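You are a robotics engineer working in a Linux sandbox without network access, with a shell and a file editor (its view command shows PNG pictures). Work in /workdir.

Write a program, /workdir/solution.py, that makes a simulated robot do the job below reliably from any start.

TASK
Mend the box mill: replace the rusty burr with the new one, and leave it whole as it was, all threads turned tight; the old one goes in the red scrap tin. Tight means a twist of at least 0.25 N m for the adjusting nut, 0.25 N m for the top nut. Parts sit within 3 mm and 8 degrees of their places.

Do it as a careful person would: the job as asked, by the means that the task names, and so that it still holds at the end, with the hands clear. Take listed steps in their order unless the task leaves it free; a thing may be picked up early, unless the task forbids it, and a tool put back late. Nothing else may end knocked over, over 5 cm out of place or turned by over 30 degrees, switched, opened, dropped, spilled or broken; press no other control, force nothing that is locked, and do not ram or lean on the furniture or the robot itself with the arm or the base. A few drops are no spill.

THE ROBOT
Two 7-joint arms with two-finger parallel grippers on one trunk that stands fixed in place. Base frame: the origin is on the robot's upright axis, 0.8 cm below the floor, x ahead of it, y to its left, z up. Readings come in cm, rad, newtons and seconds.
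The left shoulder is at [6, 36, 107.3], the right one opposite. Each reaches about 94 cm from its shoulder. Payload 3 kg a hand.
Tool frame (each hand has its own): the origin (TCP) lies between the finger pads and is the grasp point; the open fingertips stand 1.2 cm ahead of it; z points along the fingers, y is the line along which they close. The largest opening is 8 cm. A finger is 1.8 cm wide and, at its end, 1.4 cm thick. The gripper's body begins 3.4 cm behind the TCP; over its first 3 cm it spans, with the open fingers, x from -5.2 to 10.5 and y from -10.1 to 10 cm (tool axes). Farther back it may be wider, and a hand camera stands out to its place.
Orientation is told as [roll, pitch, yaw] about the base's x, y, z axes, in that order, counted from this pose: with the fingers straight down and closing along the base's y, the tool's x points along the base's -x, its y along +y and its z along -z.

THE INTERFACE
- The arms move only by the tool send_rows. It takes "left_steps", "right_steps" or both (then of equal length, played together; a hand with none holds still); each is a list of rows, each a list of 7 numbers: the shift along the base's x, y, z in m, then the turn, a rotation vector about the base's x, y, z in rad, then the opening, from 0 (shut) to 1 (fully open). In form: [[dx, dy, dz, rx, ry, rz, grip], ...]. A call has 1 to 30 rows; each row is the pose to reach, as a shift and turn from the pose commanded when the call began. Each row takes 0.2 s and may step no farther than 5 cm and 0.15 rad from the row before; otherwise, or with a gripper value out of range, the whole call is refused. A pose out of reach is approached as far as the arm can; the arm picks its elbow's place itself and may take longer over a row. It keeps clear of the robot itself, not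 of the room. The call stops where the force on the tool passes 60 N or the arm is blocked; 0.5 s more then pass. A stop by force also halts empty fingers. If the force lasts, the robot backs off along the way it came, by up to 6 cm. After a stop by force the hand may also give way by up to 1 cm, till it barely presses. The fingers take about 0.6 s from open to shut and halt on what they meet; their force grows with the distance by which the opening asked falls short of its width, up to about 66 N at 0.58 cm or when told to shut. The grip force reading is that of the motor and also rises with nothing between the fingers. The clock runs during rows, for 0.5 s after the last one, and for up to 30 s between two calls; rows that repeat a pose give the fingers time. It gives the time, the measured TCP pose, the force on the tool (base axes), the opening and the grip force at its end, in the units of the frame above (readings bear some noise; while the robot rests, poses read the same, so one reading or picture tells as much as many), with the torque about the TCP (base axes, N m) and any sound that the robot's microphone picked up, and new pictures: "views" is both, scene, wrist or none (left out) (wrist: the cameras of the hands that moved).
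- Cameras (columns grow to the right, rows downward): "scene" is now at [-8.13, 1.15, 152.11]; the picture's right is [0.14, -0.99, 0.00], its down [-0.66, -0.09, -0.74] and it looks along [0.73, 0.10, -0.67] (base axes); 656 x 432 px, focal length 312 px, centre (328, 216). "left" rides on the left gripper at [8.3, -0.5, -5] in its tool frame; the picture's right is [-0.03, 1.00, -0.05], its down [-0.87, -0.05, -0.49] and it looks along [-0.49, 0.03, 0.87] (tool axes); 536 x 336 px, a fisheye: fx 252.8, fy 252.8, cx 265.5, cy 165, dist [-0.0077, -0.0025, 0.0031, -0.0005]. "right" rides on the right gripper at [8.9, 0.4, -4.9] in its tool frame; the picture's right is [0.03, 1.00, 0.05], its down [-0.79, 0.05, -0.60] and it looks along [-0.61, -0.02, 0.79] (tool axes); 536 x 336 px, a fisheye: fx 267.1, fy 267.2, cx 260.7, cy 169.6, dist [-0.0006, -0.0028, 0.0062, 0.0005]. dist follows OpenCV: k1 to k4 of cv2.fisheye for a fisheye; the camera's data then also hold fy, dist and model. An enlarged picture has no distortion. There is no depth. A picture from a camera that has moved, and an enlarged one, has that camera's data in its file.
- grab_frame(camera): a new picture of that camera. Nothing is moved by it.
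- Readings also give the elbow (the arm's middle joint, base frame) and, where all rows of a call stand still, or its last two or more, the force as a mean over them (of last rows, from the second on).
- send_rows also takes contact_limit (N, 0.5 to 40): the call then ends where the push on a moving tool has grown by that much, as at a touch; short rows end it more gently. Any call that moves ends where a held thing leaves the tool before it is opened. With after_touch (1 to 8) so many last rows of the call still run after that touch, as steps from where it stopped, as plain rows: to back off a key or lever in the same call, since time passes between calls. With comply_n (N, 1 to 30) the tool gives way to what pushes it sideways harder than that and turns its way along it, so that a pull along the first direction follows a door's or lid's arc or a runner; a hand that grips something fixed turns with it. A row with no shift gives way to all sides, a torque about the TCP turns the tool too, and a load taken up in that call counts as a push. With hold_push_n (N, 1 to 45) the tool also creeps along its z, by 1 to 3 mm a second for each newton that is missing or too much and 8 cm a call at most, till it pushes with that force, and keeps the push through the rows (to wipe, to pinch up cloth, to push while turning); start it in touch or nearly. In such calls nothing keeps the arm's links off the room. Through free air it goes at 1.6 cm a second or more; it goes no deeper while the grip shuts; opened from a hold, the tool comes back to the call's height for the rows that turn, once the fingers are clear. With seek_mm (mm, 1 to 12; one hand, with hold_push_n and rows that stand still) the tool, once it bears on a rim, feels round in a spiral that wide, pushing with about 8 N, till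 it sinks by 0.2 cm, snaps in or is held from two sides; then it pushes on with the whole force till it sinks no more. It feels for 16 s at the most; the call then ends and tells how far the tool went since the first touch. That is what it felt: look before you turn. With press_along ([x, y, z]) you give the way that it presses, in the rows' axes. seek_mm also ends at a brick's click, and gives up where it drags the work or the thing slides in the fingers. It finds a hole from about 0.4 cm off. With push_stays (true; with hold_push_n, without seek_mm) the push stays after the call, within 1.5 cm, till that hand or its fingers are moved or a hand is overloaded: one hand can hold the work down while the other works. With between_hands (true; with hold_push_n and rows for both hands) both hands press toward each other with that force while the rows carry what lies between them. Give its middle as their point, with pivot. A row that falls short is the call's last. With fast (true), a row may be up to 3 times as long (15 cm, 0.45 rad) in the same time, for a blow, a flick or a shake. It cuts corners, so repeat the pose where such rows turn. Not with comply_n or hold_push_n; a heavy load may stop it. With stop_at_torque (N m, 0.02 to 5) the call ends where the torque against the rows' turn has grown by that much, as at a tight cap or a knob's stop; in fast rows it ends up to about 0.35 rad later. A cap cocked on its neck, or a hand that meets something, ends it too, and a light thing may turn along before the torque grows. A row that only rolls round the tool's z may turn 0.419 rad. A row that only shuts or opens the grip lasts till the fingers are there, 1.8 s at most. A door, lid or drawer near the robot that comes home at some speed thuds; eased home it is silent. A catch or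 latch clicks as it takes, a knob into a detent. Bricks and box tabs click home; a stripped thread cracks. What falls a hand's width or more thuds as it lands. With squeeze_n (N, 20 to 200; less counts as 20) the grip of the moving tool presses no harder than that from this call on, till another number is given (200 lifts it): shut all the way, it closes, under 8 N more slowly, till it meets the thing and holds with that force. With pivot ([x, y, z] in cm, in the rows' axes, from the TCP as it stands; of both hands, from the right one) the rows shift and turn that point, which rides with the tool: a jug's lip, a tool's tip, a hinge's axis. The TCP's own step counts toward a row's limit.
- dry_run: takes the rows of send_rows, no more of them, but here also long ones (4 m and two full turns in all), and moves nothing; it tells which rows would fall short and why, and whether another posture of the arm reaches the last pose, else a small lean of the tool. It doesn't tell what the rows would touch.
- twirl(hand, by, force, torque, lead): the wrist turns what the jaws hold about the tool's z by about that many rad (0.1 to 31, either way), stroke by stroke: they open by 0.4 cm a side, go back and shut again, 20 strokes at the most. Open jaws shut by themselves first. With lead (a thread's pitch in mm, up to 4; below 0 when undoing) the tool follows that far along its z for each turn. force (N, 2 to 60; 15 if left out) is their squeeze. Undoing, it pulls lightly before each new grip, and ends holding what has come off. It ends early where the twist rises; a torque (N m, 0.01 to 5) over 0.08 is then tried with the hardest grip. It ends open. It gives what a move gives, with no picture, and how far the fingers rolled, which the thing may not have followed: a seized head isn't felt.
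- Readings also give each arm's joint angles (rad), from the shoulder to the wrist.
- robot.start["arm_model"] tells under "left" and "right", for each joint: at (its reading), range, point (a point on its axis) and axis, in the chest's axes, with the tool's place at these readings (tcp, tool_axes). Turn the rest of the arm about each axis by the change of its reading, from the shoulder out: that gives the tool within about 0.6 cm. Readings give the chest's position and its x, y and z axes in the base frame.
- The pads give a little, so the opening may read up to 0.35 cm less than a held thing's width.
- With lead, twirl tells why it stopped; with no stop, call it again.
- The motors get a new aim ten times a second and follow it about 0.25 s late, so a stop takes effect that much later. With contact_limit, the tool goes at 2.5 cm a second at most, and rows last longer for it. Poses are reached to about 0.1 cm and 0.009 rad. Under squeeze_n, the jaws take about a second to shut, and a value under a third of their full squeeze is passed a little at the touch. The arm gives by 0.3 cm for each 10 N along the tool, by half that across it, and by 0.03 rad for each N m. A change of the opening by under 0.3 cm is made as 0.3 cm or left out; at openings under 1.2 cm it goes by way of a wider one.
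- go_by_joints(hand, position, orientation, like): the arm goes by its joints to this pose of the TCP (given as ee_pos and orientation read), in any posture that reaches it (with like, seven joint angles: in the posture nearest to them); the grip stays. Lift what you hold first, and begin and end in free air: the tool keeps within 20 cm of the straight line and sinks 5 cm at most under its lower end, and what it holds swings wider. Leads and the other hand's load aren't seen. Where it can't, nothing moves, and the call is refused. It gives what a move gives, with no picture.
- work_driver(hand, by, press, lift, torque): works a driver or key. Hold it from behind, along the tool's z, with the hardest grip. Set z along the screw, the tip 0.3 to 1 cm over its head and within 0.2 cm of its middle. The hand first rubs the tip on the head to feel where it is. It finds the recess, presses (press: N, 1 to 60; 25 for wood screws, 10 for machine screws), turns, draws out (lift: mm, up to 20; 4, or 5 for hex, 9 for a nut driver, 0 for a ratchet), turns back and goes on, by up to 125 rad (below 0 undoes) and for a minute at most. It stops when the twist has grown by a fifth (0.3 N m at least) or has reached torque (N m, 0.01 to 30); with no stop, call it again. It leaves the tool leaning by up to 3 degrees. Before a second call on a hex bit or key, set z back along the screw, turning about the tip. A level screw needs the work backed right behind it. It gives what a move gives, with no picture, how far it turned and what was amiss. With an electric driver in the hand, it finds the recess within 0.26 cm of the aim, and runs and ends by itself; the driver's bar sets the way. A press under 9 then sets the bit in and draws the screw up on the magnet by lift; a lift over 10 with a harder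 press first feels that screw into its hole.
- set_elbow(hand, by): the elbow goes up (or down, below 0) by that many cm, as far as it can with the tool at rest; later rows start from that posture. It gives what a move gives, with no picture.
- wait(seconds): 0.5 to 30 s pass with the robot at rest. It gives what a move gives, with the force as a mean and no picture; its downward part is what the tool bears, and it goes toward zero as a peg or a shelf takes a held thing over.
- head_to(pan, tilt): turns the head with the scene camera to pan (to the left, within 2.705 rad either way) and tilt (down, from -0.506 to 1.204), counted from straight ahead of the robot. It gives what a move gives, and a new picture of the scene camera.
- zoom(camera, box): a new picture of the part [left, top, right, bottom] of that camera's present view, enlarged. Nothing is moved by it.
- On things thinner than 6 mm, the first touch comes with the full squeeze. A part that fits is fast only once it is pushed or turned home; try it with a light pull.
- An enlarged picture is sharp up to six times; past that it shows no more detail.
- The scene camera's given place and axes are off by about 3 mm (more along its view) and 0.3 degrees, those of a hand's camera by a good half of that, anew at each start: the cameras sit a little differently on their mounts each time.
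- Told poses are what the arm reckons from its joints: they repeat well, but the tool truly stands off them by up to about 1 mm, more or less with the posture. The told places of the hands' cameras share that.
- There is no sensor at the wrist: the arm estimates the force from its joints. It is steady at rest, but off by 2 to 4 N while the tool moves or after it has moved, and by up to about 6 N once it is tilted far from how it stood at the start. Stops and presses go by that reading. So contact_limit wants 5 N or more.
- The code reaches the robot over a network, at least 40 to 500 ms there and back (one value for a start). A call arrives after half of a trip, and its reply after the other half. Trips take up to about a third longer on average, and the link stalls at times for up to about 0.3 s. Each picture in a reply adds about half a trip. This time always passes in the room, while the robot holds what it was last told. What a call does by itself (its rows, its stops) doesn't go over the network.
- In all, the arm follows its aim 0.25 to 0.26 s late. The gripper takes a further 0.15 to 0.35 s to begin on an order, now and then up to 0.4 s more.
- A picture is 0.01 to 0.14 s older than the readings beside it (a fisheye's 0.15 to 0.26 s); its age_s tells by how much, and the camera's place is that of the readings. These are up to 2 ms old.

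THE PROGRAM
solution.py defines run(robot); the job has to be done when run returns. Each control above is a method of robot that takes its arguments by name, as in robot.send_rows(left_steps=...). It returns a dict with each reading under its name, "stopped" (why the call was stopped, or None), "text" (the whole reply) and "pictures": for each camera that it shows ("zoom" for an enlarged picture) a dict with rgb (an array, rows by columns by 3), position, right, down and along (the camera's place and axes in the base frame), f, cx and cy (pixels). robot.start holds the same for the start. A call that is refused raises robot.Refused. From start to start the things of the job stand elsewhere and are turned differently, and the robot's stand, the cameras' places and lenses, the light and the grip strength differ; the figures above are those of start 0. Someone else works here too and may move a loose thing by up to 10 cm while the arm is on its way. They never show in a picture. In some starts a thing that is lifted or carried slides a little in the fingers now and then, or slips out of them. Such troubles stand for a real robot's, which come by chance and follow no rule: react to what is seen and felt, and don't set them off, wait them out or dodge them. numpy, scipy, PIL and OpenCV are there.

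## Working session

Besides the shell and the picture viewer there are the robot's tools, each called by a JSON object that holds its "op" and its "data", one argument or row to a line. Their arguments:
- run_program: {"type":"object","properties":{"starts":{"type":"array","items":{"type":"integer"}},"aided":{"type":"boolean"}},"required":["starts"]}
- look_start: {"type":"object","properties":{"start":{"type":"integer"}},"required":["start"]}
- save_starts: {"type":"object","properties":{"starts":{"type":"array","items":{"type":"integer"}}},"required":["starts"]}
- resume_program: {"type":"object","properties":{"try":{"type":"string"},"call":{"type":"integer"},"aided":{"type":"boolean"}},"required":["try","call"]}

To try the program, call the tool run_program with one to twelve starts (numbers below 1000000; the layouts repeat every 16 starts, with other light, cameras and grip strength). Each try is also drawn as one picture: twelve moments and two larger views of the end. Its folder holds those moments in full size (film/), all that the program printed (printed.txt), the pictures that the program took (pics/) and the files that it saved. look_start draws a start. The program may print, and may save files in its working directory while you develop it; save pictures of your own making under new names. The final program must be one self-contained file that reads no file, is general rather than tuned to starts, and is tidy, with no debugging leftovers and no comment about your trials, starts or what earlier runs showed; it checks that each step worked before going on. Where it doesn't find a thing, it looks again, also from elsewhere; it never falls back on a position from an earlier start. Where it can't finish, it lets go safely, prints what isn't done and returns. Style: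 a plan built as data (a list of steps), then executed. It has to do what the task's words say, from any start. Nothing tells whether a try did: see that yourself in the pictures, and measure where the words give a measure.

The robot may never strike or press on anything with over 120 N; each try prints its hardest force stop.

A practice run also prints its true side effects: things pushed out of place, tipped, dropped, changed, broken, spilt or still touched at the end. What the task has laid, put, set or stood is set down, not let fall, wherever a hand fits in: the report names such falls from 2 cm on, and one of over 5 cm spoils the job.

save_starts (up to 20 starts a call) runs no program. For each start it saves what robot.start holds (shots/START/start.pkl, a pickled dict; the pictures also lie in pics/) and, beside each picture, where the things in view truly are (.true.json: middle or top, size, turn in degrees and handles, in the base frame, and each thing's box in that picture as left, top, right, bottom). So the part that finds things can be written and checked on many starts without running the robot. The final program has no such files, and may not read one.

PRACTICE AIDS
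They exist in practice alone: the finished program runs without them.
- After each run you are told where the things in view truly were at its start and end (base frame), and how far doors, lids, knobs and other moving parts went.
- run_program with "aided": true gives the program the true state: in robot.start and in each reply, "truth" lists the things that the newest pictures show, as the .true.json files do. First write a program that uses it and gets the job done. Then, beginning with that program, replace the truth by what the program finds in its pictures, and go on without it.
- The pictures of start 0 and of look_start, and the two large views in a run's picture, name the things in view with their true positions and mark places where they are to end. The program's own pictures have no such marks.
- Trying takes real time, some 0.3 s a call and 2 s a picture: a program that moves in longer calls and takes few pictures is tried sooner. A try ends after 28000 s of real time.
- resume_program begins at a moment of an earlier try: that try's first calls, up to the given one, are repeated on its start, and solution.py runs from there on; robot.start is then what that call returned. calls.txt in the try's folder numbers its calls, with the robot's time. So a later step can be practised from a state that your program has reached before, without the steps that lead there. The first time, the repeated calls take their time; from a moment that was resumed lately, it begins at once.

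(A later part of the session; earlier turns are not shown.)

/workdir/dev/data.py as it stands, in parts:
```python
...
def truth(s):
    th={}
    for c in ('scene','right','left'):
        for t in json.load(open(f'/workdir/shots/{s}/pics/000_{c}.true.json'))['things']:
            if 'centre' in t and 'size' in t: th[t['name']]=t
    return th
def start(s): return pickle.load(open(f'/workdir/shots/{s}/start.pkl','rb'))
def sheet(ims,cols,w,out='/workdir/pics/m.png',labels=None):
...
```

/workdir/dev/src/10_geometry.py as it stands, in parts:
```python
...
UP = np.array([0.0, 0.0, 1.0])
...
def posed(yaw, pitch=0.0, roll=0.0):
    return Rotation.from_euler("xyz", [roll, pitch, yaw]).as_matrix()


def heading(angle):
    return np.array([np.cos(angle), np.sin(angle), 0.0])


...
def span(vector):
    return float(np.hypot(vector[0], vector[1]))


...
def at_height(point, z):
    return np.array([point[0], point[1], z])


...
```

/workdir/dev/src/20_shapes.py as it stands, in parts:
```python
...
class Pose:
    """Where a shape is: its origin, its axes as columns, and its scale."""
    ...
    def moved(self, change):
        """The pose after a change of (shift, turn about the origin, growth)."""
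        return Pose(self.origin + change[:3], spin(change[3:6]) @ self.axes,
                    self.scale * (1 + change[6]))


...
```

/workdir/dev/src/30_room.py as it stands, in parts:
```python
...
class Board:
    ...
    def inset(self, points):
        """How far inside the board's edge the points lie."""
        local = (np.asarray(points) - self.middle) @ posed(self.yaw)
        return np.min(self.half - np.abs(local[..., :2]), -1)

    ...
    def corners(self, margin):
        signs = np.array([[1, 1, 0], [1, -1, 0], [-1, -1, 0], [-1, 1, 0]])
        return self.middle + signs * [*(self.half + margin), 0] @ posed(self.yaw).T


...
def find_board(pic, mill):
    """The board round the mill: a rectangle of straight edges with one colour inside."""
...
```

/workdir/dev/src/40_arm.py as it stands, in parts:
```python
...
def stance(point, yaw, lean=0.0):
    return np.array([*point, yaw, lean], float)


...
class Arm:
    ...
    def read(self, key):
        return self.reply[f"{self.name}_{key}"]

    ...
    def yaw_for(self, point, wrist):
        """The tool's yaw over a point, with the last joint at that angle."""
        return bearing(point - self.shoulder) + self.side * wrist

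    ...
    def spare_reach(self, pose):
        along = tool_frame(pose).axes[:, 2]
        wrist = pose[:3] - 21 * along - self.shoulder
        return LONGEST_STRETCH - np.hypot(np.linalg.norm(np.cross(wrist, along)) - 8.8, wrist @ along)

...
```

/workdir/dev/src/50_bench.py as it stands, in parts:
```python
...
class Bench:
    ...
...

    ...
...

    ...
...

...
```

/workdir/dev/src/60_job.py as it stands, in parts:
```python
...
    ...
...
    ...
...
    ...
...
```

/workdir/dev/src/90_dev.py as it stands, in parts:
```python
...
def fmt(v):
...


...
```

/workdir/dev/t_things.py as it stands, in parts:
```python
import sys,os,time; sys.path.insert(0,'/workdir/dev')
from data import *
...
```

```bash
    def travel_height(self):
        return self.mill.out(17.2 * UP)[2] + 3.5

    def on_axis(self, height):
        return Pose(self.mill.out(height * UP), self.mill.axes, self.mill.scale)

    def pose_of(self, part):
        return part.pose.carried_by(self.arm.frame) if part.place == "hand" else part.pose

    def things(self, places, without=None):
        return [(part.shape, self.pose_of(part)) for part in self.parts.values()
                if part.place in places and part is not without]

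    def screens(self, without=None):
        """What may hide a thing from the hand camera."""
        return [self.arm.fingers(), *self.things(("mill", "hand", "board", "tin"), without)]

    def obstacles(self, without=None):
        things = [(BULK, self.mill), (BODY, self.mill), *self.things(("mill", "board", "tin"), without)]
        return np.vstack([posts(*thing) for thing in things + [(TIN, self.tin)] * bool(self.tin)])

    def travel(self, goal):
        """Take the hand over everything to a stance, feeling its way down to it."""
        arm, height = self.arm, max(self.travel_height, goal[2])
        arm.go(raised(arm.aim, max(0.0, self.travel_height - arm.aim[2])),
               arm.within_reach(raised(goal, height - goal[2])))
        if height > goal[2] and arm.feel(goal, limit=10, pace=0.5) > 0.5:
            raise Trouble("the hand met something on its way down")

    def look_down(self, point, radius, rise=0.0):
        """A picture of a place on the board from straight above it."""
        yaw = self.arm.yaw_for(point, -3.0)
        over = at_height(point + 8 * heading(yaw), self.travel_height + rise)
        self.travel(self.arm.within_reach(stance(over, yaw, BURR_LEAN)))
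        return self.arm.look(point, radius)

    def look_at_board(self):
        """An enlarged picture of the whole board by the head camera."""
        scene = self.robot.grab_frame(camera="scene")["pictures"]["scene"]
        box = zoom_box(scene, self.board.corners(7))
        return self.robot.zoom(camera="scene", box=box)["pictures"]["zoom"]

    def find_mill(self):
        for arm in self.arms:
            arm.withdraw()
        pan, tilt = self.robot.start["head pan, tilt"]
        for turn in (0.0, 0.3, -0.3):
            scene = self.robot.head_to(pan=pan + turn, tilt=tilt)["pictures"]["scene"]
            place = spot_mill(scene, WORKTOP_HEIGHT)
            self.board = None if place is None else find_board(scene, place)
            if self.board:
                self.mill = Pose(place, np.eye(3), 1.0)
                self.arm = min(self.arms, key=lambda arm: span(place - arm.shoulder))
                self.overview = self.look_at_board()
                return self.measure_mill()
        raise Trouble("the mill on its board is not to be seen")

    def measure_mill(self):
        """Look at the hopper's rim from all sides, for the mill's place, size and yaw."""
        arm, middle = self.arm, self.mill.out(RIM_Z * UP)
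        arm.camera_error = np.zeros(6)
        outward = heading(bearing(middle - arm.shoulder))
        self.survey, rims = [], []
        for back, aside, height, wrist, lean in [(0, 0, 20, 0, 0), (0, -6, 12, 0, 0), (0, 6, 12, 0, 0),
                                                 (0, 0, 12, -1.55, 0), (0, 0, 12, -3.1, 0),
                                                 (6, 0, 12, -3.1, 0.6)]:
            point = middle - back * outward + aside * np.cross(UP, outward) + height * UP
            arm.go(arm.within_reach(stance(point, arm.yaw_for(point, wrist), lean)))
            reach = 2.5 if rims else 6.0
            self.survey.append(arm.look(middle, 6 + reach))
            score, middle, scale = find_rim(self.survey[-1], middle, np.arange(0.78, 1.25, 0.02), reach)
            if score < 0.4:
                raise Trouble("the hand camera does not show the mill's rim")
            rims.append([*middle, scale])
        rims, eyes = np.array(rims), np.array([pic["position"] for pic in self.survey])
        middle, misses = meeting_point(eyes, rims[:, :3])
        if misses.max() > 0.9:
            raise Trouble("the views of the mill do not agree")
        scale = np.median(rims[:, 3] * (eyes[:, 2] - middle[2]) / (eyes[:, 2] - rims[:, 2]))
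        self.mill = Pose(middle - scale * RIM_Z * UP, np.eye(3), scale)
        self.fit_survey(0.5)
        yaws = np.radians(np.arange(-180, 180, 4))
        crank = best_yaw(HANDLE, self.on_axis(self.parts["handle"].seat), self.survey, yaws)
        bar = best_yaw(BRIDGE, self.on_axis(RIM_Z), self.survey, crank + yaws / 2)
        self.mill.axes = posed(bar)
        for part in self.parts.values():
            part.pose = self.on_axis(part.seat) if part.place == "mill" else None
        self.parts["handle"].pose.axes = posed(crank)

    def fit_survey(self, height_doubt):
        """Fit the rim and the hand camera's mounting error to all views at once."""
        fit = Fit(RIM, self.mill, self.survey, freedoms(
            ("shift", X_AXIS, 1), ("shift", Y_AXIS, 1), ("shift", UP, height_doubt), ("grow", [1], 0.1),
            *(("camera shift", axis, 0.2) for axis in np.eye(3)),
            *(("camera turn", axis, 0.004) for axis in np.eye(3))), (0.4, 0.3, 0.2, 0.12, 0.06))
        if fit.support < 0.35:
            raise Trouble("the mill's rim does not fit its pictures")
        self.arm.camera_error = fit.camera_error
        self.move_mill(fit.pose)
        self.board.middle = at_height(self.board.middle, self.mill.origin[2])

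    def move_mill(self, pose):
        """Note a new pose of the mill, with all that sits on it."""
        for part in self.parts.values():
            if part.pose and part.place == "mill":
                part.pose = part.pose.seen_from(self.mill).carried_by(pose)
                part.pose.scale = pose.scale
        self.mill = pose

    def sight_mill(self):
        """Bring the mill's pose up to date from over it, and give the picture."""
        free = freedoms(("shift", X_AXIS, 1), ("shift", Y_AXIS, 1), ("turn", UP, 0.1))
        for reach in (2, 12, 2, 12, 2):
            middle = self.mill.out(RIM_Z * UP)
            hover = self.arm.aim
            if reach > 2:
                self.travel(self.arm.within_reach(stance(middle + 20 * UP, *hover[3:])))
            pic = self.arm.look(middle + 1.5 * UP, 6.5 + reach)
            screens = self.screens() if reach == 2 else ()
            score, found, _ = find_rim(pic, middle, [self.mill.scale], reach, screens)
            if score > 0.4:
                pose = Pose(self.mill.origin + found - middle, self.mill.axes, self.mill.scale)
                self.move_mill(pose)
                yaw = best_yaw(BODY, pose, [pic], pose.yaw + np.arange(-0.6, 0.61, 0.04), self.screens())
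                self.move_mill(Pose(pose.origin, posed(yaw), pose.scale))
                fit = Fit(BODY, self.mill, [pic], free, (0.25, 0.12, 0.06), self.screens())
                log("mill", fit, score) #DEV
                if reach == 2 and fit.support > 0.35:
                    self.move_mill(fit.pose)
                    return pic
            if reach > 2:
                self.travel(stance(at_height(self.mill.origin, self.travel_height), *hover[3:]))
        raise Trouble("the mill is not to be seen where it stood")

    def fit_on_mill(self, part, pic, guess):
        """The fit of a part on the spindle, from a guess at its pose."""
        free = [("shift", X_AXIS, 0.04), ("shift", Y_AXIS, 0.04), ("shift", UP, 0.3)]
        if not part.round:
            free += [("turn", UP, 0.1), ("turn", guess.axes[:, 1], 0.1)]
        fit = Fit(part.shape, guess, [pic], freedoms(*free), screens=[(BODY, self.mill), *self.screens(part)])
        log("on mill " + part.name, fit) #DEV
        return fit

    def fit_on_board(self, part, pic, guess, reach, turns=(0.0,)):
        """The pose of a part that stands on the board near a guess, or None."""
        screens = [(BULK, self.mill), *self.screens(part)]
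        colour = colour_map(pic, self.board, part.material, screens)
        edges = edge_field(pic, 0.07 * pixels_per_cm(pic, guess.origin))
        shifts, found = level_grid(reach, 0.12), []
        for turn in turns:
            axes = posed(guess.yaw + turn)
            middle = at_height(guess.out(part.middle), self.board.middle[2])
            pose = Pose(middle - self.mill.scale * part.middle[0] * axes[:, 0], axes, self.mill.scale)
            score = likeness(part.shape, pose, shifts, pic, edges, 0.3 + colour, screens)
            found.append((score.max(), pose.moved([*shifts[np.argmax(score)], 0, 0, 0, 0])))
        pose = max(found, key=lambda item: item[0])[1]
        free = [("shift", X_AXIS, 1), ("shift", Y_AXIS, 1), ("turn", UP, 1e-4 if part.round else 0.1)]
        fit = Fit(part.shape, pose, [pic], freedoms(*free), (0.25, 0.12, 0.06), screens)
        share = sample(colour, project(pic, fit.pose.out(part.shape.core))).mean()
        log("on board " + part.name, fit, share) #DEV
        return fit.pose if fit.support > 0.4 and share > 0.15 else None

    def views_of_board(self, near):
        """Pictures in which to look for a thing: round a place, then of all the board."""
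        if near is None:
            yield self.overview
        else:
            yield self.look_down(at_height(near, self.board.middle[2]), 17, rise=7)
        self.arm.withdraw()
        yield self.look_at_board()
        for along in (0, -20, 20):
            yield self.look_down(self.board.middle + posed(self.board.yaw) @ [-3, along, 0], 19, rise=12)

    def search(self, part):
        """Find a part that lies somewhere on the board."""
        turns = [0.0] if part.round else np.radians(np.arange(0, 360, 4))
        for pic in self.views_of_board(part.pose and part.pose.out(part.middle)):
            colour = colour_map(pic, self.board, part.material, [(BULK, self.mill), *self.screens(part)])
            for spot in patches(pic, colour, self.board, 1.1):
                guess = Pose(spot - self.mill.scale * part.middle, np.eye(3), self.mill.scale)
                close = self.look_down(spot, part.radius + 4)
                pose = self.fit_on_board(part, close, guess, 3.2, turns)
                if pose:
                    part.place, part.pose = "board", pose
                    return
        raise Trouble(f"the {part.name} is not to be found")

    def sight_tin(self, guess):
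        pic = self.look_down(guess, 10)
        colour = colour_map(pic, self.board, "red", [(BULK, self.mill), *self.screens()])
        return find_tin(pic, colour, at_height(guess, self.board.middle[2]))

    def search_tin(self):
        """Bring the tin's place up to date, looking for it if it is not where it was."""
        near = self.tin and self.tin.origin
        self.tin = self.tin and self.sight_tin(near)
        for pic in () if self.tin else self.views_of_board(near):
            colour = colour_map(pic, self.board, "red", [(BULK, self.mill), *self.screens()])
            for spot in patches(pic, colour, self.board, 3.5):
                self.tin = self.sight_tin(spot)
                if self.tin:
                    return
        if not self.tin:
            raise Trouble("the scrap tin is not to be found")

    def sight_in_hand(self, part):
        """Bring up to date how a part sits between the fingers."""
        frame, pose = self.arm.frame, self.pose_of(part)
        pic = self.arm.look(pose.out(part.middle * [0, 0, 1]), min(part.radius, 4.5) + 1.5)
        pivot = pose.into(frame.origin)
        edges = edge_field(pic, 0.06 * pixels_per_cm(pic, pose.origin))
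        shifts = level_grid(0.9, 0.06)[:, [0, 2, 1]] @ frame.axes.T
        screens, found = [self.arm.fingers()], []
        for tip in np.arange(-0.3, 0.31, 0.05):
            axes = spin(tip * frame.axes[:, 1]) @ pose.axes
            tipped = Pose(frame.origin - pose.scale * axes @ pivot, axes, pose.scale)
            score = (likeness(part.shape, tipped, shifts, pic, edges, screens=screens)
                     - 0.15 * np.linalg.norm(shifts, axis=1) - 0.3 * abs(tip))
            found.append((score.max(), tipped.moved([*shifts[np.argmax(score)], 0, 0, 0, 0])))
        free = freedoms(("shift", frame.axes[:, 0], 0.2), ("shift", frame.axes[:, 1], 0.05),
                        ("shift", frame.axes[:, 2], 0.2), ("turn", frame.axes[:, 1], 0.05))
        fit = Fit(part.shape, max(found, key=lambda item: item[0])[1], [pic], free, (0.15, 0.08, 0.05), screens)
        log("in hand " + part.name, fit, (fit.pose.origin - pose.origin) @ frame.axes, Rotation.from_matrix(fit.pose.axes @ pose.axes.T).as_rotvec() @ frame.axes[:, 1]) #DEV
        if fit.support < 0.35:
            raise Trouble(f"the {part.name} sits askew in the fingers")
        part.pose = fit.pose.seen_from(frame)

E
cat > dev/src/60_job.py <<'E'

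# ---------------------------------------------------------------- the work

STROKE = 5.2
RUNNING_SQUEEZE = 30
FINAL_TORQUE = 0.55


class Job(Bench):
    """The steps of the repair. Each may be called again after trouble, and goes on from there."""

    def grasp(self, part, pose, yaw, lean):
        """The stance that holds a part, with the hand turned to a yaw."""
        tilt = 0.0 if part.round else float(pose.axes[:, 2] @ heading(yaw))
        point = pose.out(part.grip) + GRIP_HEIGHT * pose.axes[:, 2]
        return self.arm.wound(stance(point, yaw, lean + tilt))

    def gape(self, part):
        return part.width * self.mill.scale + (1.3 if part.place == "mill" else 2.2)

    def best_grasp(self, part, pose, obstacles):
        """The easiest way to take a part: its ease, yaw and lean, and whether it suits the mill."""
        turns = np.arange(0, 2 * np.pi, np.pi / 16 if part.round else np.pi)
        leans = [part.lean] if part.place == "mill" else [part.lean, 0.0, 0.35, 0.9]
        ways = []
        for turn in turns:
            for lean in leans:
                hand = self.grasp(part, pose, pose.yaw + turn, lean)
                ease = self.arm.ease(hand, self.gape(part), obstacles)
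                suits = lean == part.lean and (part.shape is not HANDLE or turn == 0)
                merit = min(ease, 2.5) + 3 * (suits and ease > 0.7) - 0.1 * abs(hand[3] - self.arm.aim[3]) - 0.3 * lean
                ways.append((merit, ease, turn, lean, suits))
        return max(ways)[1:]

    def holding(self, part, origin, yaw):
        """The stance, at a yaw of the hand, in which the held part stands upright at a point."""
        up = FINGERS_DOWN @ part.pose.axes[:, 2]
        hand = stance(origin, yaw, -np.arctan2(up[0], up[2]))
        return self.arm.wound(stance(origin - tool_frame(hand).axes @ part.pose.origin, *hand[3:]))

    def shut_on(self, part):
        """Shut the fingers on a part, and note how it sits in them."""
        if abs(self.arm.jaws(0) - part.width * self.mill.scale) > 0.35:
            self.arm.jaws(self.gape(part) + 1)
            raise Trouble(f"the fingers did not close on the {part.name}")
        self.note_held(part)

    def note_held(self, part):
        part.place, part.pose = "hand", part.pose.seen_from(self.arm.frame)
        part.pose.origin[1] = 0.0

    def check_held(self, part):
        if self.arm.read("width") < 0.5 * part.width:
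            part.place, part.pose = "unknown", self.pose_of(part)
            raise Trouble(f"the {part.name} slipped out of the fingers")

    def let_go(self, part, place):
        """Open the fingers round a part that stands on something, and rise clear of it."""
        self.check_held(part)
        part.pose, part.place = self.pose_of(part), place
        self.arm.jaws(self.gape(part))
        self.arm.go(raised(self.arm.aim, 6 if place != "mill" else self.travel_height - self.arm.aim[2]))

    def free_spot(self, part):
        """A bare place on the board and a yaw, where a part can be laid and later taken again."""
        obstacles = self.obstacles(part)
        low = obstacles[obstacles[:, 2] < self.board.middle[2] + 5]
        bare = colour_map(self.overview, self.board, "board")
        outline_points = np.vstack(part.shape.solids)[::4] * [1, 1, 0]
        spots = []
        for point in self.board.grid(1.5):
            behind = (point - self.board.middle) @ heading(self.board.yaw)
            for wrist in np.arange(-3.0, 1.5, 0.55):
                yaw = self.arm.yaw_for(point, wrist)
                pose = Pose(point, posed(yaw), self.mill.scale)
                inset = self.board.inset(pose.out(outline_points)).min()
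                cost = (0.1 * span(point - self.mill.origin) + 0.25 * max(0.0, behind)
                        + 0.15 * abs(yaw - self.arm.aim[3]) + 0.4 * max(0.0, 6 - inset))
                if inset > 2:
                    spots.append((cost, pose))
        for wanted in (2.5, 1.5, 0.8):
            for _, pose in sorted(spots, key=lambda item: item[0]):
                foot = pose.out(outline_points)
                hand = self.grasp(part, pose, pose.yaw, part.lean)
                if (self.arm.spare_reach(hand) > wanted
                        and sample(bare, project(self.overview, foot)).mean() > 0.7
                        and cKDTree(foot[:, :2]).query(low[:, :2], distance_upper_bound=4)[0].min() > wanted + 1
                        and self.arm.ease(hand, self.gape(part), obstacles) > wanted):
                    return pose
        raise Trouble(f"there is no room on the board for the {part.name}")

    def set_down(self, part, origin, yaw, place):
        """Lower the held part until it stands at a point, and let go of it."""
        self.travel(raised(self.holding(part, origin, yaw), 2))
        self.check_held(part)
        short = self.arm.feel(raised(self.holding(part, origin, yaw), -0.8))
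        log("set down " + part.name, None, short - 0.8) #DEV
        if short > 1.8:
            raise Trouble(f"the {part.name} came down on something")
        self.let_go(part, place)

    def lay_aside(self, part):
        spot = self.free_spot(part)
        turn = 0.0 if part.round else wrap(self.arm.aim[3] - self.pose_of(part).yaw)
        self.set_down(part, spot.origin, spot.yaw + turn, "board")

    def pick_up(self, part):
        """Take a part from the board. Tells whether it is held in a way that suits the mill."""
        arm = self.arm
        for _ in range(4):
            if part.place == "unknown":
                self.search(part)
            ease, turn, lean, suits = self.best_grasp(part, part.pose, self.obstacles(part))
            log("grasp " + part.name, None, ease, turn, lean, suits) #DEV
            if ease < 0.1:
                raise Trouble(f"the hand cannot get at the {part.name}")
            planned = self.grasp(part, part.pose, part.pose.yaw + turn, lean)
            arm.opening = 8.0
            self.travel(raised(planned, 7))
            pose = self.fit_on_board(part, arm.look(part.pose.out(part.middle), part.radius + 2), part.pose, 1.5)
            if pose is None:
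                part.place = "unknown"
                continue
            part.pose = pose
            hand = self.grasp(part, pose, pose.yaw + turn, lean)
            arm.opening = self.gape(part)
            if arm.feel(raised(hand, 3), pace=0.5) > 0.3 or arm.feel(hand, pace=0.3) > 0.3:
                raise Trouble(f"the hand met something over the {part.name}")
            self.shut_on(part)
            arm.go(raised(arm.aim, 3))
            self.check_held(part)
            return suits
        raise Trouble(f"the {part.name} does not stay where it was seen")

    def over_mill(self, yaw, lean):
        hover = stance(at_height(self.mill.origin, self.travel_height), yaw, lean)
        self.travel(self.arm.within_reach(self.arm.wound(hover)))
        return self.sight_mill()

    def mill_yaw(self, part):
        """The hand's yaw for working on a part in the mill."""
        if part.round:
            return self.arm.yaw_for(self.mill.origin, -3.0 if part.lean else np.mean(WRIST_RANGE))
        yaws = [self.mill.yaw + self.crank] if part.shape is HANDLE else [self.mill.yaw, self.mill.yaw + np.pi]
        middle = self.arm.yaw_for(self.mill.origin, np.mean(WRIST_RANGE))
        half = np.ptp(WRIST_RANGE) / 2
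        return middle + np.clip(min((wrap(yaw - middle) for yaw in yaws), key=abs), -half, half)

    def nut_stance(self, part, foot, end):
        """The stance on a nut whose foot is at that height, at one end (1 or -1) of a stroke."""
        return stance(at_height(self.mill.origin, foot + GRIP_HEIGHT), self.mill_yaw(part) + end * STROKE / 2)

    def regrip_nut(self, part, foot, end, squeeze):
        width = self.arm.regrip(self.nut_stance(part, foot, end), self.gape(part), squeeze)
        if abs(width - part.width * self.mill.scale) > 0.35:
            raise Trouble(f"the fingers did not close on the {part.name}")

    def unscrew(self, part):
        """Turn a nut off its thread, and end holding it just over the thread."""
        arm = self.arm
        foot = self.on_axis(part.seat).origin[2]
        free = foot + THREAD_LENGTH * self.mill.scale
        arm.opening = 8.0
        pic = self.over_mill(self.nut_stance(part, foot, -1)[3], 0.0)
        self.fit_on_mill(part, pic, self.on_axis(part.seat)) #DEV
        arm.opening = self.gape(part) + 0.7
        arm.go(stance(at_height(self.mill.origin, arm.aim[2]), arm.aim[3]))
        if arm.feel(self.nut_stance(part, foot, -1), pace=0.4) > 0.3:
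            raise Trouble(f"the hand met something over the {part.name}")
        for stroke in range(12):
            self.regrip_nut(part, foot, -1, 200 if stroke == 0 or stroke >= 7 else RUNNING_SQUEEZE)
            foot = min(foot + THREAD_PITCH * STROKE / (2 * np.pi), free)
            arm.play(line(arm.aim, self.nut_stance(part, foot, 1), 1, 0.4))
            if stroke >= 7:
                turned, pull = arm.aim, arm.read("wrist_force")[2]
                arm.play(line(turned, raised(turned, 0.5), 0.15, 1))
                log("pull", None, pull, arm.read("wrist_force")[2]) #DEV
                if arm.read("wrist_force")[2] > -6.5:
                    part.pose = self.on_axis(part.seat + THREAD_LENGTH + 0.5)
                    return self.note_held(part)
                arm.play(line(arm.aim, turned, 0.15, 1))
        raise Trouble(f"the {part.name} does not come off its thread")

    def grip_in_mill(self, part):
        """Shut the fingers on a loose part that sits on the spindle."""
        arm = self.arm
        arm.opening = 8.0
        pic = self.over_mill(self.mill_yaw(part), part.lean)
        if part.shape is HANDLE:
            part.pose = self.sight_handle(pic)
        else:
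            self.fit_on_mill(part, pic, self.on_axis(part.seat)) #DEV
            part.pose = Pose(self.on_axis(part.seat).origin, posed(self.mill_yaw(part)), self.mill.scale)
        hands = [self.grasp(part, part.pose, part.pose.yaw + turn, part.lean) for turn in (0, np.pi)]
        hand = hands[part.shape is HANDLE and bool(arm.ease(hands[0], 0, np.empty((0, 3))) < 0.5)]
        arm.opening = self.gape(part)
        arm.go(arm.within_reach(raised(hand, self.travel_height - hand[2])))
        if arm.feel(hand, pace=0.4) > 0.3:
            raise Trouble(f"the hand met something over the {part.name}")
        self.shut_on(part)

    def sight_handle(self, pic):
        handle, fits = self.parts["handle"], []
        for droop in (0.0, 0.12):
            guess = Pose(self.on_axis(handle.seat + droop).origin, posed(0, droop), self.mill.scale)
            yaw = best_yaw(HANDLE, guess, [pic], handle.pose.yaw + np.arange(-0.8, 0.81, 0.03), self.screens(handle))
            guess.axes = posed(yaw, droop)
            fits.append(self.fit_on_mill(handle, pic, guess))
        fit = max(fits, key=lambda item: item.support)
        if fit.support < 0.25:
            raise Trouble("the handle is not to be seen on the mill")
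        return fit.pose

    def take_off(self, part):
        """Lift a part off the spindle, unless it is off already, and end holding it."""
        arm = self.arm
        if part.place == "mill":
            (self.unscrew if part.threaded else self.grip_in_mill)(part)
            rise = self.on_axis(SPINDLE_TOP).origin[2] + 1 - self.pose_of(part).origin[2]
            gripped = arm.aim
            short = arm.feel(raised(gripped, rise), limit=8, pace=0.4)
            self.check_held(part)
            if short > 0.5:
                arm.feel(gripped)
                self.let_go(part, "mill")
                raise Trouble(f"the {part.name} sticks on the spindle")
            self.sight_in_hand(part) #DEV
        elif part.place != "hand":
            self.pick_up(part)

    def thread_on(self, part):
        """Lower the held part over the spindle until it rests, and let go of it."""
        arm = self.arm
        rest = part.seat + THREAD_LENGTH * part.threaded

        def at(height, extra):
            return self.holding(part, self.mill.out(height * UP) + extra * UP, self.mill_yaw(part))

        self.over_mill(*at(SPINDLE_TOP, 0)[3:])
        for attempt in range(3):
            arm.feel(at(SPINDLE_TOP, 1.2), pace=0.5)
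            self.check_held(part)
            self.sight_in_hand(part)
            arm.go(at(SPINDLE_TOP, 0.6))
            short = arm.feel(at(SPINDLE_TOP, -0.7), pace=0.15)
            log("entry " + part.name, None, short) #DEV
            if short > 0.48 and attempt:
                arm.play([arm.aim] * 2, hold_push_n=6, seek_mm=4, press_along=[0, 0, -1])
                arm.aim = arm.measured
                short = arm.aim[2] - at(SPINDLE_TOP, -0.7)[2]
            if short <= 0.48:
                sink = arm.aim[2] - at(rest, 0)[2]
                if sink > 1.5:
                    arm.feel(raised(arm.aim, 1 - sink), limit=9, pace=0.4)
                short = arm.feel(raised(arm.aim, at(rest, -0.4)[2] - arm.aim[2]), pace=0.15)
                log("rest " + part.name, None, short - 0.4) #DEV
                self.check_held(part)
                if short < 0.75:
                    return self.let_go(part, "mill")
            arm.feel(raised(arm.aim, at(SPINDLE_TOP, 1.2)[2] - arm.aim[2]), limit=9, pace=0.4)
            self.sight_mill()
        raise Trouble(f"the {part.name} does not go down the spindle")

    def twist(self):
        """The torque about the upright against which the hand stands."""
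        self.arm.play([self.arm.aim] * 2)
        return self.arm.read("wrist_torque")[2]

    # Steps of the plan.

    def find_spares(self):
        self.search(self.parts["new burr"])
        self.search_tin()

    def touch_board(self):
        """Feel the board's height with the fingertips; it settles the mill's size, too."""
        arm, spot = self.arm, self.free_spot(self.parts["top nut"])
        hand = arm.wound(stance(spot.origin + FINGERTIP * UP, spot.yaw))
        arm.opening = 2.0
        self.travel(raised(hand, 1.5))
        if not 0.3 < arm.feel(raised(hand, -1.2), pace=0.15) < 2.1:
            raise Trouble("the board is not felt where it was seen")
        level = arm.measured[2] - FINGERTIP
        arm.go(raised(arm.aim, 3))
        self.move_mill(Pose(at_height(self.mill.origin, level), self.mill.axes, self.mill.scale))
        self.fit_survey(0.004)

    def note_crank(self):
        """Note which way the handle points, so that it can be put back the same way."""
        self.arm.opening = 8.0
        self.crank = wrap(self.parts["handle"].pose.yaw - self.mill.yaw)
        pic = self.over_mill(self.mill_yaw(self.parts["handle"]), 0.0)
        self.crank = wrap(self.sight_handle(pic).yaw - self.mill.yaw)

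    def bring_near(self):
        """If the mill stands too far for the upright hand, carry it a little nearer by its top nut."""
        arm, nut = self.arm, self.parts["top nut"]
        lack = 2 - arm.spare_reach(stance(self.mill.out(17 * UP), 0))
        if lack < 0:
            return
        yaw = arm.yaw_for(self.mill.origin, -3.1)
        arm.opening = 6.0
        self.over_mill(yaw, 0.4)
        hand = self.grasp(nut, self.on_axis(nut.seat + 0.2), yaw, 0.4)
        self.travel(hand)
        if abs(arm.jaws(0) - nut.width * self.mill.scale) > 0.35:
            raise Trouble("the fingers did not close on the top nut")
        shift = (lack + 1.5) * heading(yaw)
        arm.play(line(hand, raised(hand, 1), 0.2, 1) + line(raised(hand, 1), hand + stance(shift + UP, 0), 0.4, 1))
        arm.play(line(arm.aim, hand + stance(shift, 0), 0.15, 1))
        arm.jaws(6)
        self.move_mill(self.mill.moved([*shift, 0, 0, 0, 0]))
        self.over_mill(yaw, 0.4)
        if arm.spare_reach(stance(self.mill.out(17 * UP), 0)) < 2:
            raise Trouble("the mill still stands too far away")

    def remove(self, name):
        part = self.parts[name]
        if part.place != "board":
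            self.take_off(part)
            self.lay_aside(part)

    def scrap(self, name):
        part = self.parts[name]
        self.take_off(part)
        self.search_tin()
        floor = self.tin.origin + TIN_FLOOR * UP
        obstacles = self.obstacles(part)
        obstacles = obstacles[obstacles[:, 2] > floor[2] + TIN_TOP]
        yaws = [self.arm.yaw_for(floor, wrist) for wrist in np.arange(-3.0, 1.6, 0.2)]
        yaw = max(yaws, key=lambda yaw: min(2.5, self.arm.ease(self.holding(part, floor, yaw), 4, obstacles)))
        self.set_down(part, floor, yaw, "tin")
        self.search_tin()
        log("tin", None, self.tin.origin, part.pose.origin) #DEV
        if np.abs(self.tin.into(part.pose.origin)[:2]).max() > TIN_HALF - 1.5:
            part.place = "unknown"
            raise Trouble(f"the {name} stands beside the tin")

    def put_on(self, name):
        part = self.parts[name]
        if part.place == "hand":
            self.lay_aside(part)
        if not self.pick_up(part):
            self.lay_aside(part)
            if not self.pick_up(part):
                raise Trouble(f"the {name} cannot be taken in the right way")
        self.thread_on(part)
        self.arm.jaws(8) #DEV
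        self.fit_on_mill(part, self.sight_mill(), part.pose) #DEV

    def tighten(self, name):
        """Run a nut down its thread and turn it tight."""
        arm, part = self.arm, self.parts[name]
        seat = self.on_axis(part.seat).origin[2]
        foot = seat + THREAD_LENGTH * self.mill.scale
        arm.opening = self.gape(part) + 0.7
        self.over_mill(self.mill_yaw(part), 0.0)
        self.travel(self.nut_stance(part, foot, 0))
        for stroke in range(12):
            self.regrip_nut(part, foot, 1, RUNNING_SQUEEZE)
            foot = max(foot - THREAD_PITCH * STROKE / (2 * np.pi), seat)
            end = self.nut_stance(part, foot - 0.1 * (stroke == 0), -1)
            if stroke < 5:
                arm.play(line(arm.aim, end, 1, 0.4), stop_at_torque=0.5)
            while arm.aim[3] > end[3] + 0.1 and self.twist() < 0.2:
                arm.play(line(arm.aim, end, 1, 0.125), stop_at_torque=0.25)
            if arm.aim[3] > end[3] + 0.1:
                break
        else:
            raise Trouble(f"the {name} turns without getting tight")
        self.regrip_nut(part, seat + 0.1, 0, 200)
        slack = self.twist()
        for _ in range(14):
            arm.play(line(arm.aim, arm.aim - [0, 0, 0, 0.035, 0], 1, 0.02))
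            twist = self.twist()
            log("twist", None, slack, twist) #DEV
            if twist > FINAL_TORQUE:
                break
        arm.jaws(self.gape(part))
        part.pose = self.on_axis(part.seat)
        arm.go(raised(arm.aim, self.travel_height - arm.aim[2]))
        self.arm.jaws(8) #DEV
        self.fit_on_mill(part, self.sight_mill(), part.pose) #DEV
        if twist < 0.35:
            raise Trouble(f"the {name} is not tight")

    def aim_handle(self):
        """Swing the loose handle round the spindle until it points as it did at first."""
        handle = self.parts["handle"]
        for _ in range(3):
            self.arm.opening = 8.0
            handle.pose = self.sight_handle(self.over_mill(self.mill_yaw(handle), 0.0))
            if abs(wrap(self.mill.yaw + self.crank - handle.pose.yaw)) < 0.05:
                return
            self.grip_in_mill(handle)
            turn, hand = wrap(self.mill.yaw + self.crank - self.pose_of(handle).yaw), self.arm.aim
            self.arm.play([stance(self.mill.origin + posed(angle) @ (hand[:3] - self.mill.origin),
                                  hand[3] + angle, hand[4]) for angle in np.linspace(0, turn, 10)])
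            self.let_go(handle, "mill")
        raise Trouble("the handle does not point as it did")

    def stand_clear(self):
        self.arm.withdraw()

    def recover(self):
        """After trouble: note what has left the fingers, let go of the mill, and rise."""
        if self.arm is None:
            return
        held = [part for part in self.parts.values() if part.place == "hand"]
        if held and self.arm.read("width") < 0.5 * held[0].width:
            held[0].place, held[0].pose = "unknown", self.pose_of(held[0])
        elif not held and self.arm.opening == 0:
            self.arm.jaws(min(8.0, self.arm.read("width") + 1.5))
        self.arm.feel(raised(self.arm.aim, max(0.0, self.travel_height - self.arm.aim[2])), 12, 0.5)

E
cat > dev/src/70_plan.py <<'E'

# ---------------------------------------------------------------- the plan

PLAN = [
    ("find and measure the mill", Job.find_mill),
    ("find the new burr and the scrap tin", Job.find_spares),
    ("feel the height of the board", Job.touch_board),
    ("bring the mill within reach", Job.bring_near),
    ("note how the handle points", Job.note_crank),
    ("take off the top nut", Job.remove, "top nut"),
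    ("take off the handle", Job.remove, "handle"),
    ("take off the adjusting nut", Job.remove, "adjusting nut"),
    ("take off the bridge", Job.remove, "bridge"),
    ("put the rusty burr in the scrap tin", Job.scrap, "rusty burr"),
    ("put in the new burr", Job.put_on, "new burr"),
    ("put on the bridge", Job.put_on, "bridge"),
    ("put on the adjusting nut", Job.put_on, "adjusting nut"),
    ("tighten the adjusting nut", Job.tighten, "adjusting nut"),
    ("put on the handle", Job.put_on, "handle"),
    ("point the handle as it was", Job.aim_handle),
    ("put on the top nut", Job.put_on, "top nut"),
    ("tighten the top nut", Job.tighten, "top nut"),
    ("take the hand away", Job.stand_clear),
]
ATTEMPTS = 2


def carry_out(job, title, action, *arguments):
    """Do one step, trying again after trouble. Tells whether it got done."""
    for _ in range(ATTEMPTS):
        try:
            log("== " + title) #DEV
            action(job, *arguments)
            return True
        except (Trouble, job.robot.Refused) as trouble:
            print(f"{title}: {trouble}")
            job.recover()
    return False


def run(robot):
    job = Job(robot)
    DEV["job"] = job #DEV
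    for index, step in enumerate(PLAN):
        if not carry_out(job, *step):
            print("Not done:", "; ".join(title for title, *_ in PLAN[index:]))
            return
    print("The mill is mended.")
E
cat > dev/src/90_dev.py <<'E'

# ---- development logging
import pickle, time, traceback
DEV = {"truth": {}, "events": [], "zooms": 0, "t": 0.0, "lines": [], "calls": 0}
NAMES = {"handle": "box mill handle", "bridge": "mill bridge", "mill": "wooden box mill", "tin": "red scrap tin"}
np.set_printoptions(precision=2, suppress=True, linewidth=220)


def fmt(v):
    if isinstance(v, (bool, np.bool_, str)) or v is None: return str(v)
    return str(np.round(np.asarray(v, float), 2))


def log(tag, fit=None, *extra):
    job = DEV.get("job"); text = f"[{DEV['calls']} t{DEV['t']:.0f} z{DEV['zooms']}] {tag}"
    name = next((n for n in ("top nut", "handle", "adjusting nut", "bridge", "rusty burr", "new burr", "tin", "mill") if tag.endswith(n)), None)
    t = DEV["truth"].get(NAMES.get(name, name))
    if fit is not None:
        p = fit.pose
        mid = job.parts[name].middle if name in job.parts else np.array([0, -0.42, 7.8])
        text += f" sup {fit.support:.2f} yaw {np.degrees(p.yaw):.1f} tilt {np.degrees(np.arccos(min(1, p.axes[2, 2]))):.1f}"
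        if t: text += f" err {fmt(p.out(mid) - t['centre'])} true yaw {t['yaw']} tilt {t['tilt']}"
        else: text += f" at {fmt(p.origin)}"
    elif t and not tag.startswith("=="): text += f" true {t['centre']} {t['foot_top_z']} tilt {t['tilt']}"
    text += " | " + " ".join(fmt(v) for v in extra)
    DEV["lines"].append(text)
    if job and job.arm and job.mill:
        pk = lambda p: p and (p.origin.copy(), p.axes.copy(), p.scale)
        DEV["events"].append(dict(tag=tag, zoom=DEV["zooms"], call=DEV["calls"], truth=dict(DEV["truth"]), fit=fit and pk(fit.pose), mill=pk(job.mill),
            parts={n: (p.place, pk(p.pose)) for n, p in job.parts.items()}, tin=pk(job.tin), board=(job.board.middle, job.board.yaw, job.board.half),
            arm=job.arm.name, aim=job.arm.aim.copy(), error=job.arm.camera_error.copy(),
            reply={k: v for k, v in job.arm.reply.items() if k not in ("pictures", "truth", "arm_model")}))


class Spy:
    def __init__(self, robot):
        self.robot, self.start, self.Refused = robot, robot.start, robot.Refused
        self.note(robot.start)

    def note(self, reply):
        for t in reply.get("truth") or []:
            if "centre" in t and "size" in t: DEV["truth"][t["name"]] = t

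    def __getattr__(self, name):
        def call(**k):
            reply = getattr(self.robot, name)(**k); self.note(reply); DEV["calls"] += 1
            DEV["zooms"] += name == "zoom"; DEV["t"] = reply.get("t", DEV["t"])
            if name == "send_rows":
                h = "left" if "left_steps" in k else "right"; rows = k[h + "_steps"]; r = lambda key: reply[h + "_" + key]
                arm = [a for a in DEV["job"].arms if a.name == h][0]
                goal = arm.aim[:3] + np.array(rows[-1][:3]) * 100
                extra = [l for l in reply["text"].split("\n") if not l.startswith(("left", "right", "chest", "head pan", "t:"))]
                DEV["lines"].append(f"    {DEV['calls']} t{reply['t']:.1f} n{len(rows)} p{r('ee_pos')} d{fmt(np.array(r('ee_pos')) - goal)} o{r('orientation')} F{r('wrist_force')} Tz{r('wrist_torque')[2]} w{r('width')} q7 {r('joint angles')[6]} "
                    + str({a: b for a, b in k.items() if not a.endswith('steps')}) + (f" STOP {reply['stopped']}" if reply["stopped"] else "") + " ".join(extra)[:260])
            return reply
        return call


plain_run = run


def run(robot):
    began, cpu = time.time(), time.process_time()
    try:
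        plain_run(Spy(robot))
    except Exception:
        print(traceback.format_exc()[-900:])
    print(f"t {DEV['t']:.0f} calls {DEV['calls']} zooms {DEV['zooms']} real {time.time() - began:.0f} cpu {time.process_time() - cpu:.0f}")
    open("log.txt", "w").write("\n".join(DEV["lines"]) + "\n")
    pickle.dump(DEV["events"], open("events.pkl", "wb"))
E
sed -i 's/from scipy.spatial import ConvexHull/from scipy.spatial import ConvexHull, cKDTree/' dev/src/10_geometry.py
cat dev/src/*.py > solution.py && python3 -c "import ast;ast.parse(open('solution.py').read())"; wc solution.py; python3 -m pyflakes solution.py 2>&1 | head
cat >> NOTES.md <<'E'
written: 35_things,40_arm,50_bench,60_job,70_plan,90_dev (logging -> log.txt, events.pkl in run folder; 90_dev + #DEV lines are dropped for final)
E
```

```text
 1510  8192 72833 solution.py
python3.13: No module named pyflakes
```

```bash
cd /workdir && wc -l dev/src/*.py && cat > dev/t_plan.py <<'E'
import sys,os,time; sys.path.insert(0,'/workdir/dev')
from data import *
for f in sorted(glob.glob('/workdir/dev/src/*.py')): exec(open(f).read())
class R: pass
for s in map(int,sys.argv[1:]):
    r=R(); r.start=start(s); T=truth(s)
    for k in (16,32,-16,-32):
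        if os.path.exists(f'/workdir/shots/{s+k}'): T={**truth(s+k),**T}
    j=Job(r); z=T['wooden box mill']['foot_top_z'][0]; M=T['mill bridge']; sc=T['wooden box mill']['size'][2]/15.6
    j.mill=Pose(at_height(M['centre'],z),posed(np.radians(M['yaw'])),sc); j.crank=0
    j.overview=r.start['pictures']['scene']; j.board=find_board(j.overview,j.mill.origin)
    j.overview={**j.overview,'rgb':j.overview['rgb']*0+100}
    j.arm=a=min(j.arms,key=lambda a:span(j.mill.origin-a.shoulder))
    for p in j.parts.values(): p.pose=j.on_axis(p.seat)
    lack=2-a.spare_reach(stance(j.mill.out(17*UP),0))
    if lack>0: j.move_mill(j.mill.moved([*(lack+1.5)*heading(a.yaw_for(j.mill.origin,-3.1)),0,0,0,0]))
    b=j.parts['new burr']; b.place='board'; b.pose=Pose(at_height(T['new burr']['centre'],z),np.eye(3),sc)
    j.tin=Pose(at_height(T['red scrap tin']['centre'],z),posed(np.radians(T['red scrap tin']['yaw'])),1)
    out=[]; t=time.time()
    for n in ('top nut','handle','adjusting nut','bridge'):
        p=j.parts[n]; a.aim=stance(j.mill.origin,j.mill_yaw(p)+(2.6 if p.round else 0))
        try: p.pose=j.free_spot(p); p.place='board'; out.append(f"{(p.pose.origin-j.mill.origin)[:2].round()}i{j.board.inset(p.pose.origin):.0f}")
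        except Trouble as e: out.append('NONE')
    print(s,a.name[0],round(lack,1),*out,'burr',(b.pose.origin-j.mill.origin)[:2].round(),fmt(j.best_grasp(b,b.pose,j.obstacles(b))),[round(float(j.best_grasp(p,p.pose,j.obstacles(p))[0]),1) for p in list(j.parts.values())[:4]],round(time.time()-t,1))
E
python3 dev/t_plan.py $(seq 0 15) 17 19 24 35
```

```text
   93 dev/src/10_geometry.py
  261 dev/src/20_shapes.py
   94 dev/src/30_room.py
   59 dev/src/35_things.py
  177 dev/src/40_arm.py
  293 dev/src/50_bench.py
  415 dev/src/60_job.py
   48 dev/src/70_plan.py
   70 dev/src/90_dev.py
 1510 total
0 l -16.2 [-6. 15.]i7 [-1. 20.]i9 [  9. -19.]i12 [-5. 24.]i4 burr [ -4. -12.] [1.74 4.91 0.9  0.  ] [2.0, 2.5, 2.6, 2.6] 3.7
1 r -8.9 [  8. -15.]i6 [-1. 18.]i4 [  8. -23.]i4 NONE burr [ -7. -12.] [1.02 4.91 0.68 1.  ] [2.6, 2.1, 2.5, 0.0] 4.9
2 l -3.4 [-6. 14.]i9 [-1. 21.]i13 [-4. 27.]i9 [-10.  19.]i4 burr [-15.  -3.] [2.67 3.93 0.68 1.  ] [1.6, 2.7, 3.2, 2.8] 3.0
3 r 3.1 [ -4. -17.]i13 [  2. -22.]i5 [ -2. -32.]i4 [-12. -17.]i8 burr [-11.  -9.] [1.94 3.53 0.68 1.  ] [0.8, 2.1, 2.9, 1.0] 4.3
4 l -3.1 [-2. 14.]i7 [ 5. 19.]i10 [-1. 22.]i7 [ -4. -16.]i10 burr [-14. -19.] [2.87 2.75 0.68 1.  ] [1.5, 2.8, 2.9, 1.8] 3.1
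5 l -22.2 [-2. 19.]i10 [ 2. 24.]i7 [-7. 24.]i5 [ 16. -11.]i8 burr [  4. -16.] [1.39 4.91 0.68 1.  ] [1.9, 2.8, 3.1, 2.3] 3.7
6 l -8.6 [ 6. 14.]i10 [ 0. 21.]i4 [ 9. 20.]i4 [  2. -17.]i11 burr [ -3. -12.] [1.88 3.93 0.9  0.  ] [1.1, 2.3, 2.7, 1.5] 3.3
7 l -20.7 [-3. 15.]i10 [  6. -17.]i14 [ 4. 17.]i8 [15. -8.]i4 burr [ -4. -20.] [2.35 3.73 0.68 1.  ] [2.0, 3.1, 2.7, 2.6] 3.5
8 r -6.6 [  8. -15.]i10 [  9. -21.]i9 [  2. -15.]i13 [-2. 16.]i6 burr [ -8. -14.] [3.68 3.34 0.68 1.  ] [2.4, 2.9, 1.8, 0.8] 5.1
9 l -9.1 [-7. 17.]i11 [-6. 24.]i7 [  2. -21.]i11 [-13.  18.]i5 burr [ -5. -12.] [1.97 4.52 0.68 1.  ] [1.3, 2.6, 2.8, 2.5] 3.6
10 l -23.5 [  0. -20.]i8 [  7. -22.]i14 [-10.  12.]i6 [ 14. -13.]i5 burr [  3. -12.] [0.76 4.91 0.68 1.  ] [2.2, 2.1, 2.9, 2.7] 3.3
11 l -6.8 [-6. 15.]i10 [-1. 20.]i14 [-8. 24.]i8 [-8. 30.]i6 burr [-12.   0.] [2.35 3.14 0.9  0.  ] [2.2, 2.6, 1.5, 1.1] 4.0
12 l -4.8 [ 2. 15.]i14 [-6. 19.]i6 [ 2. 23.]i7 [ 8. 17.]i8 burr [ -9. -20.] [2.7  2.75 0.68 1.  ] [1.0, 2.4, 1.9, 1.4] 3.5
13 l -3.6 [-6. 19.]i8 [ 1. 20.]i7 [-11.  11.]i4 [ -7. -14.]i10 burr [-14. -11.] [2.92 4.32 0.68 1.  ] [2.6, 2.9, 2.9, 1.8] 3.6
14 l -3.5 [ 1. 16.]i8 [ -6. -19.]i6 [-8. 17.]i6 [ 6. 15.]i10 burr [-11. -25.] [2.59 3.93 0.68 1.  ] [0.4, 1.5, 2.6, 0.8] 4.5
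15 l -0.3 [-2. 16.]i8 [-11.  18.]i5 [ -6. -15.]i12 [-11. -13.]i6 burr [-15.  -8.] [2.81 2.95 0.68 1.  ] [1.8, 2.7, 1.1, 1.2] 4.1
17 r -8.9 [  8. -16.]i7 [-0. 16.]i4 [  8. -24.]i6 NONE burr [ -7. -12.] [1.02 4.91 0.68 1.  ] [2.4, 1.8, 2.6, 0.0] 4.7
19 r 3.1 [ -4. -17.]i13 [ -1. -26.]i8 [ -2. -32.]i5 [-11. -17.]i8 burr [-11.  -9.] [2.01 3.53 0.68 1.  ] [1.0, 2.4, 2.7, 1.1] 4.4
24 r -6.6 [  7. -16.]i14 [  8. -22.]i12 [ -1. -15.]i9 [ 12. -14.]i9 burr [ -8. -14.] [3.68 3.34 0.68 1.  ] [1.2, 2.1, 2.0, 1.8] 4.4
35 r 3.1 [ -4. -18.]i11 [  3. -22.]i3 [ -1. -30.]i5 [-12. -16.]i8 burr [-11.  -9.] [1.93 3.53 0.68 1.  ] [1.1, 2.3, 2.9, 1.6] 4.1
```

```bash
cd /workdir && cat >> dev/t_plan.py <<'E'
    im=np.full((300,420,3),255,np.uint8); c=j.board.middle
    px=lambda P:np.c_[210-(np.atleast_2d(P)[:,1]-c[1])*5.5,150-(np.atleast_2d(P)[:,0]-c[0])*5.5].astype(np.int32)
    cv2.polylines(im,[px(j.board.corners(0))],True,(150,100,0),1)
    for u,v in px(j.obstacles()): cv2.circle(im,(int(u),int(v)),2,(0,0,0),-1)
    cv2.polylines(im,[px(np.array([a.shoulder+78.9*heading(t) for t in np.linspace(-1.5,1.5,80)]))],False,(255,0,0),1)
    IM=globals().setdefault('IM',[]); IM.append(im)
sheet(IM,4,300,labels=sys.argv[1:])
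E
python3 dev/t_plan.py 1 3 8 15 0 5 10 13
```

```text
1 r -8.9 [  8. -15.]i6 [-1. 18.]i4 [  8. -23.]i4 NONE burr [ -7. -12.] [1.02 4.91 0.68 1.  ] [2.6, 2.1, 2.5, 0.0] 5.0
3 r 3.1 [ -4. -17.]i13 [  2. -22.]i5 [ -2. -32.]i4 [-12. -17.]i8 burr [-11.  -9.] [1.94 3.53 0.68 1.  ] [0.8, 2.1, 2.9, 1.0] 4.3
8 r -6.6 [  8. -15.]i10 [  9. -21.]i9 [  2. -15.]i13 [-2. 16.]i6 burr [ -8. -14.] [3.68 3.34 0.68 1.  ] [2.4, 2.9, 1.8, 0.8] 5.0
15 l -0.3 [-2. 16.]i8 [-11.  18.]i5 [ -6. -15.]i12 [-11. -13.]i6 burr [-15.  -8.] [2.81 2.95 0.68 1.  ] [1.8, 2.7, 1.1, 1.2] 4.2
0 l -16.2 [-6. 15.]i7 [-1. 20.]i9 [  9. -19.]i12 [-5. 24.]i4 burr [ -4. -12.] [1.74 4.91 0.9  0.  ] [2.0, 2.5, 2.6, 2.6] 3.8
5 l -22.2 [-2. 19.]i10 [ 2. 24.]i7 [-7. 24.]i5 [ 16. -11.]i8 burr [  4. -16.] [1.39 4.91 0.68 1.  ] [1.9, 2.8, 3.1, 2.3] 3.9
10 l -23.5 [  0. -20.]i8 [  7. -22.]i14 [-10.  12.]i6 [ 14. -13.]i5 burr [  3. -12.] [0.76 4.91 0.68 1.  ] [2.2, 2.1, 2.9, 2.7] 3.3
13 l -3.6 [-6. 19.]i8 [ 1. 20.]i7 [-11.  11.]i4 [ -7. -14.]i10 burr [-14. -11.] [2.92 4.32 0.68 1.  ] [2.6, 2.9, 2.9, 1.8] 3.5
```

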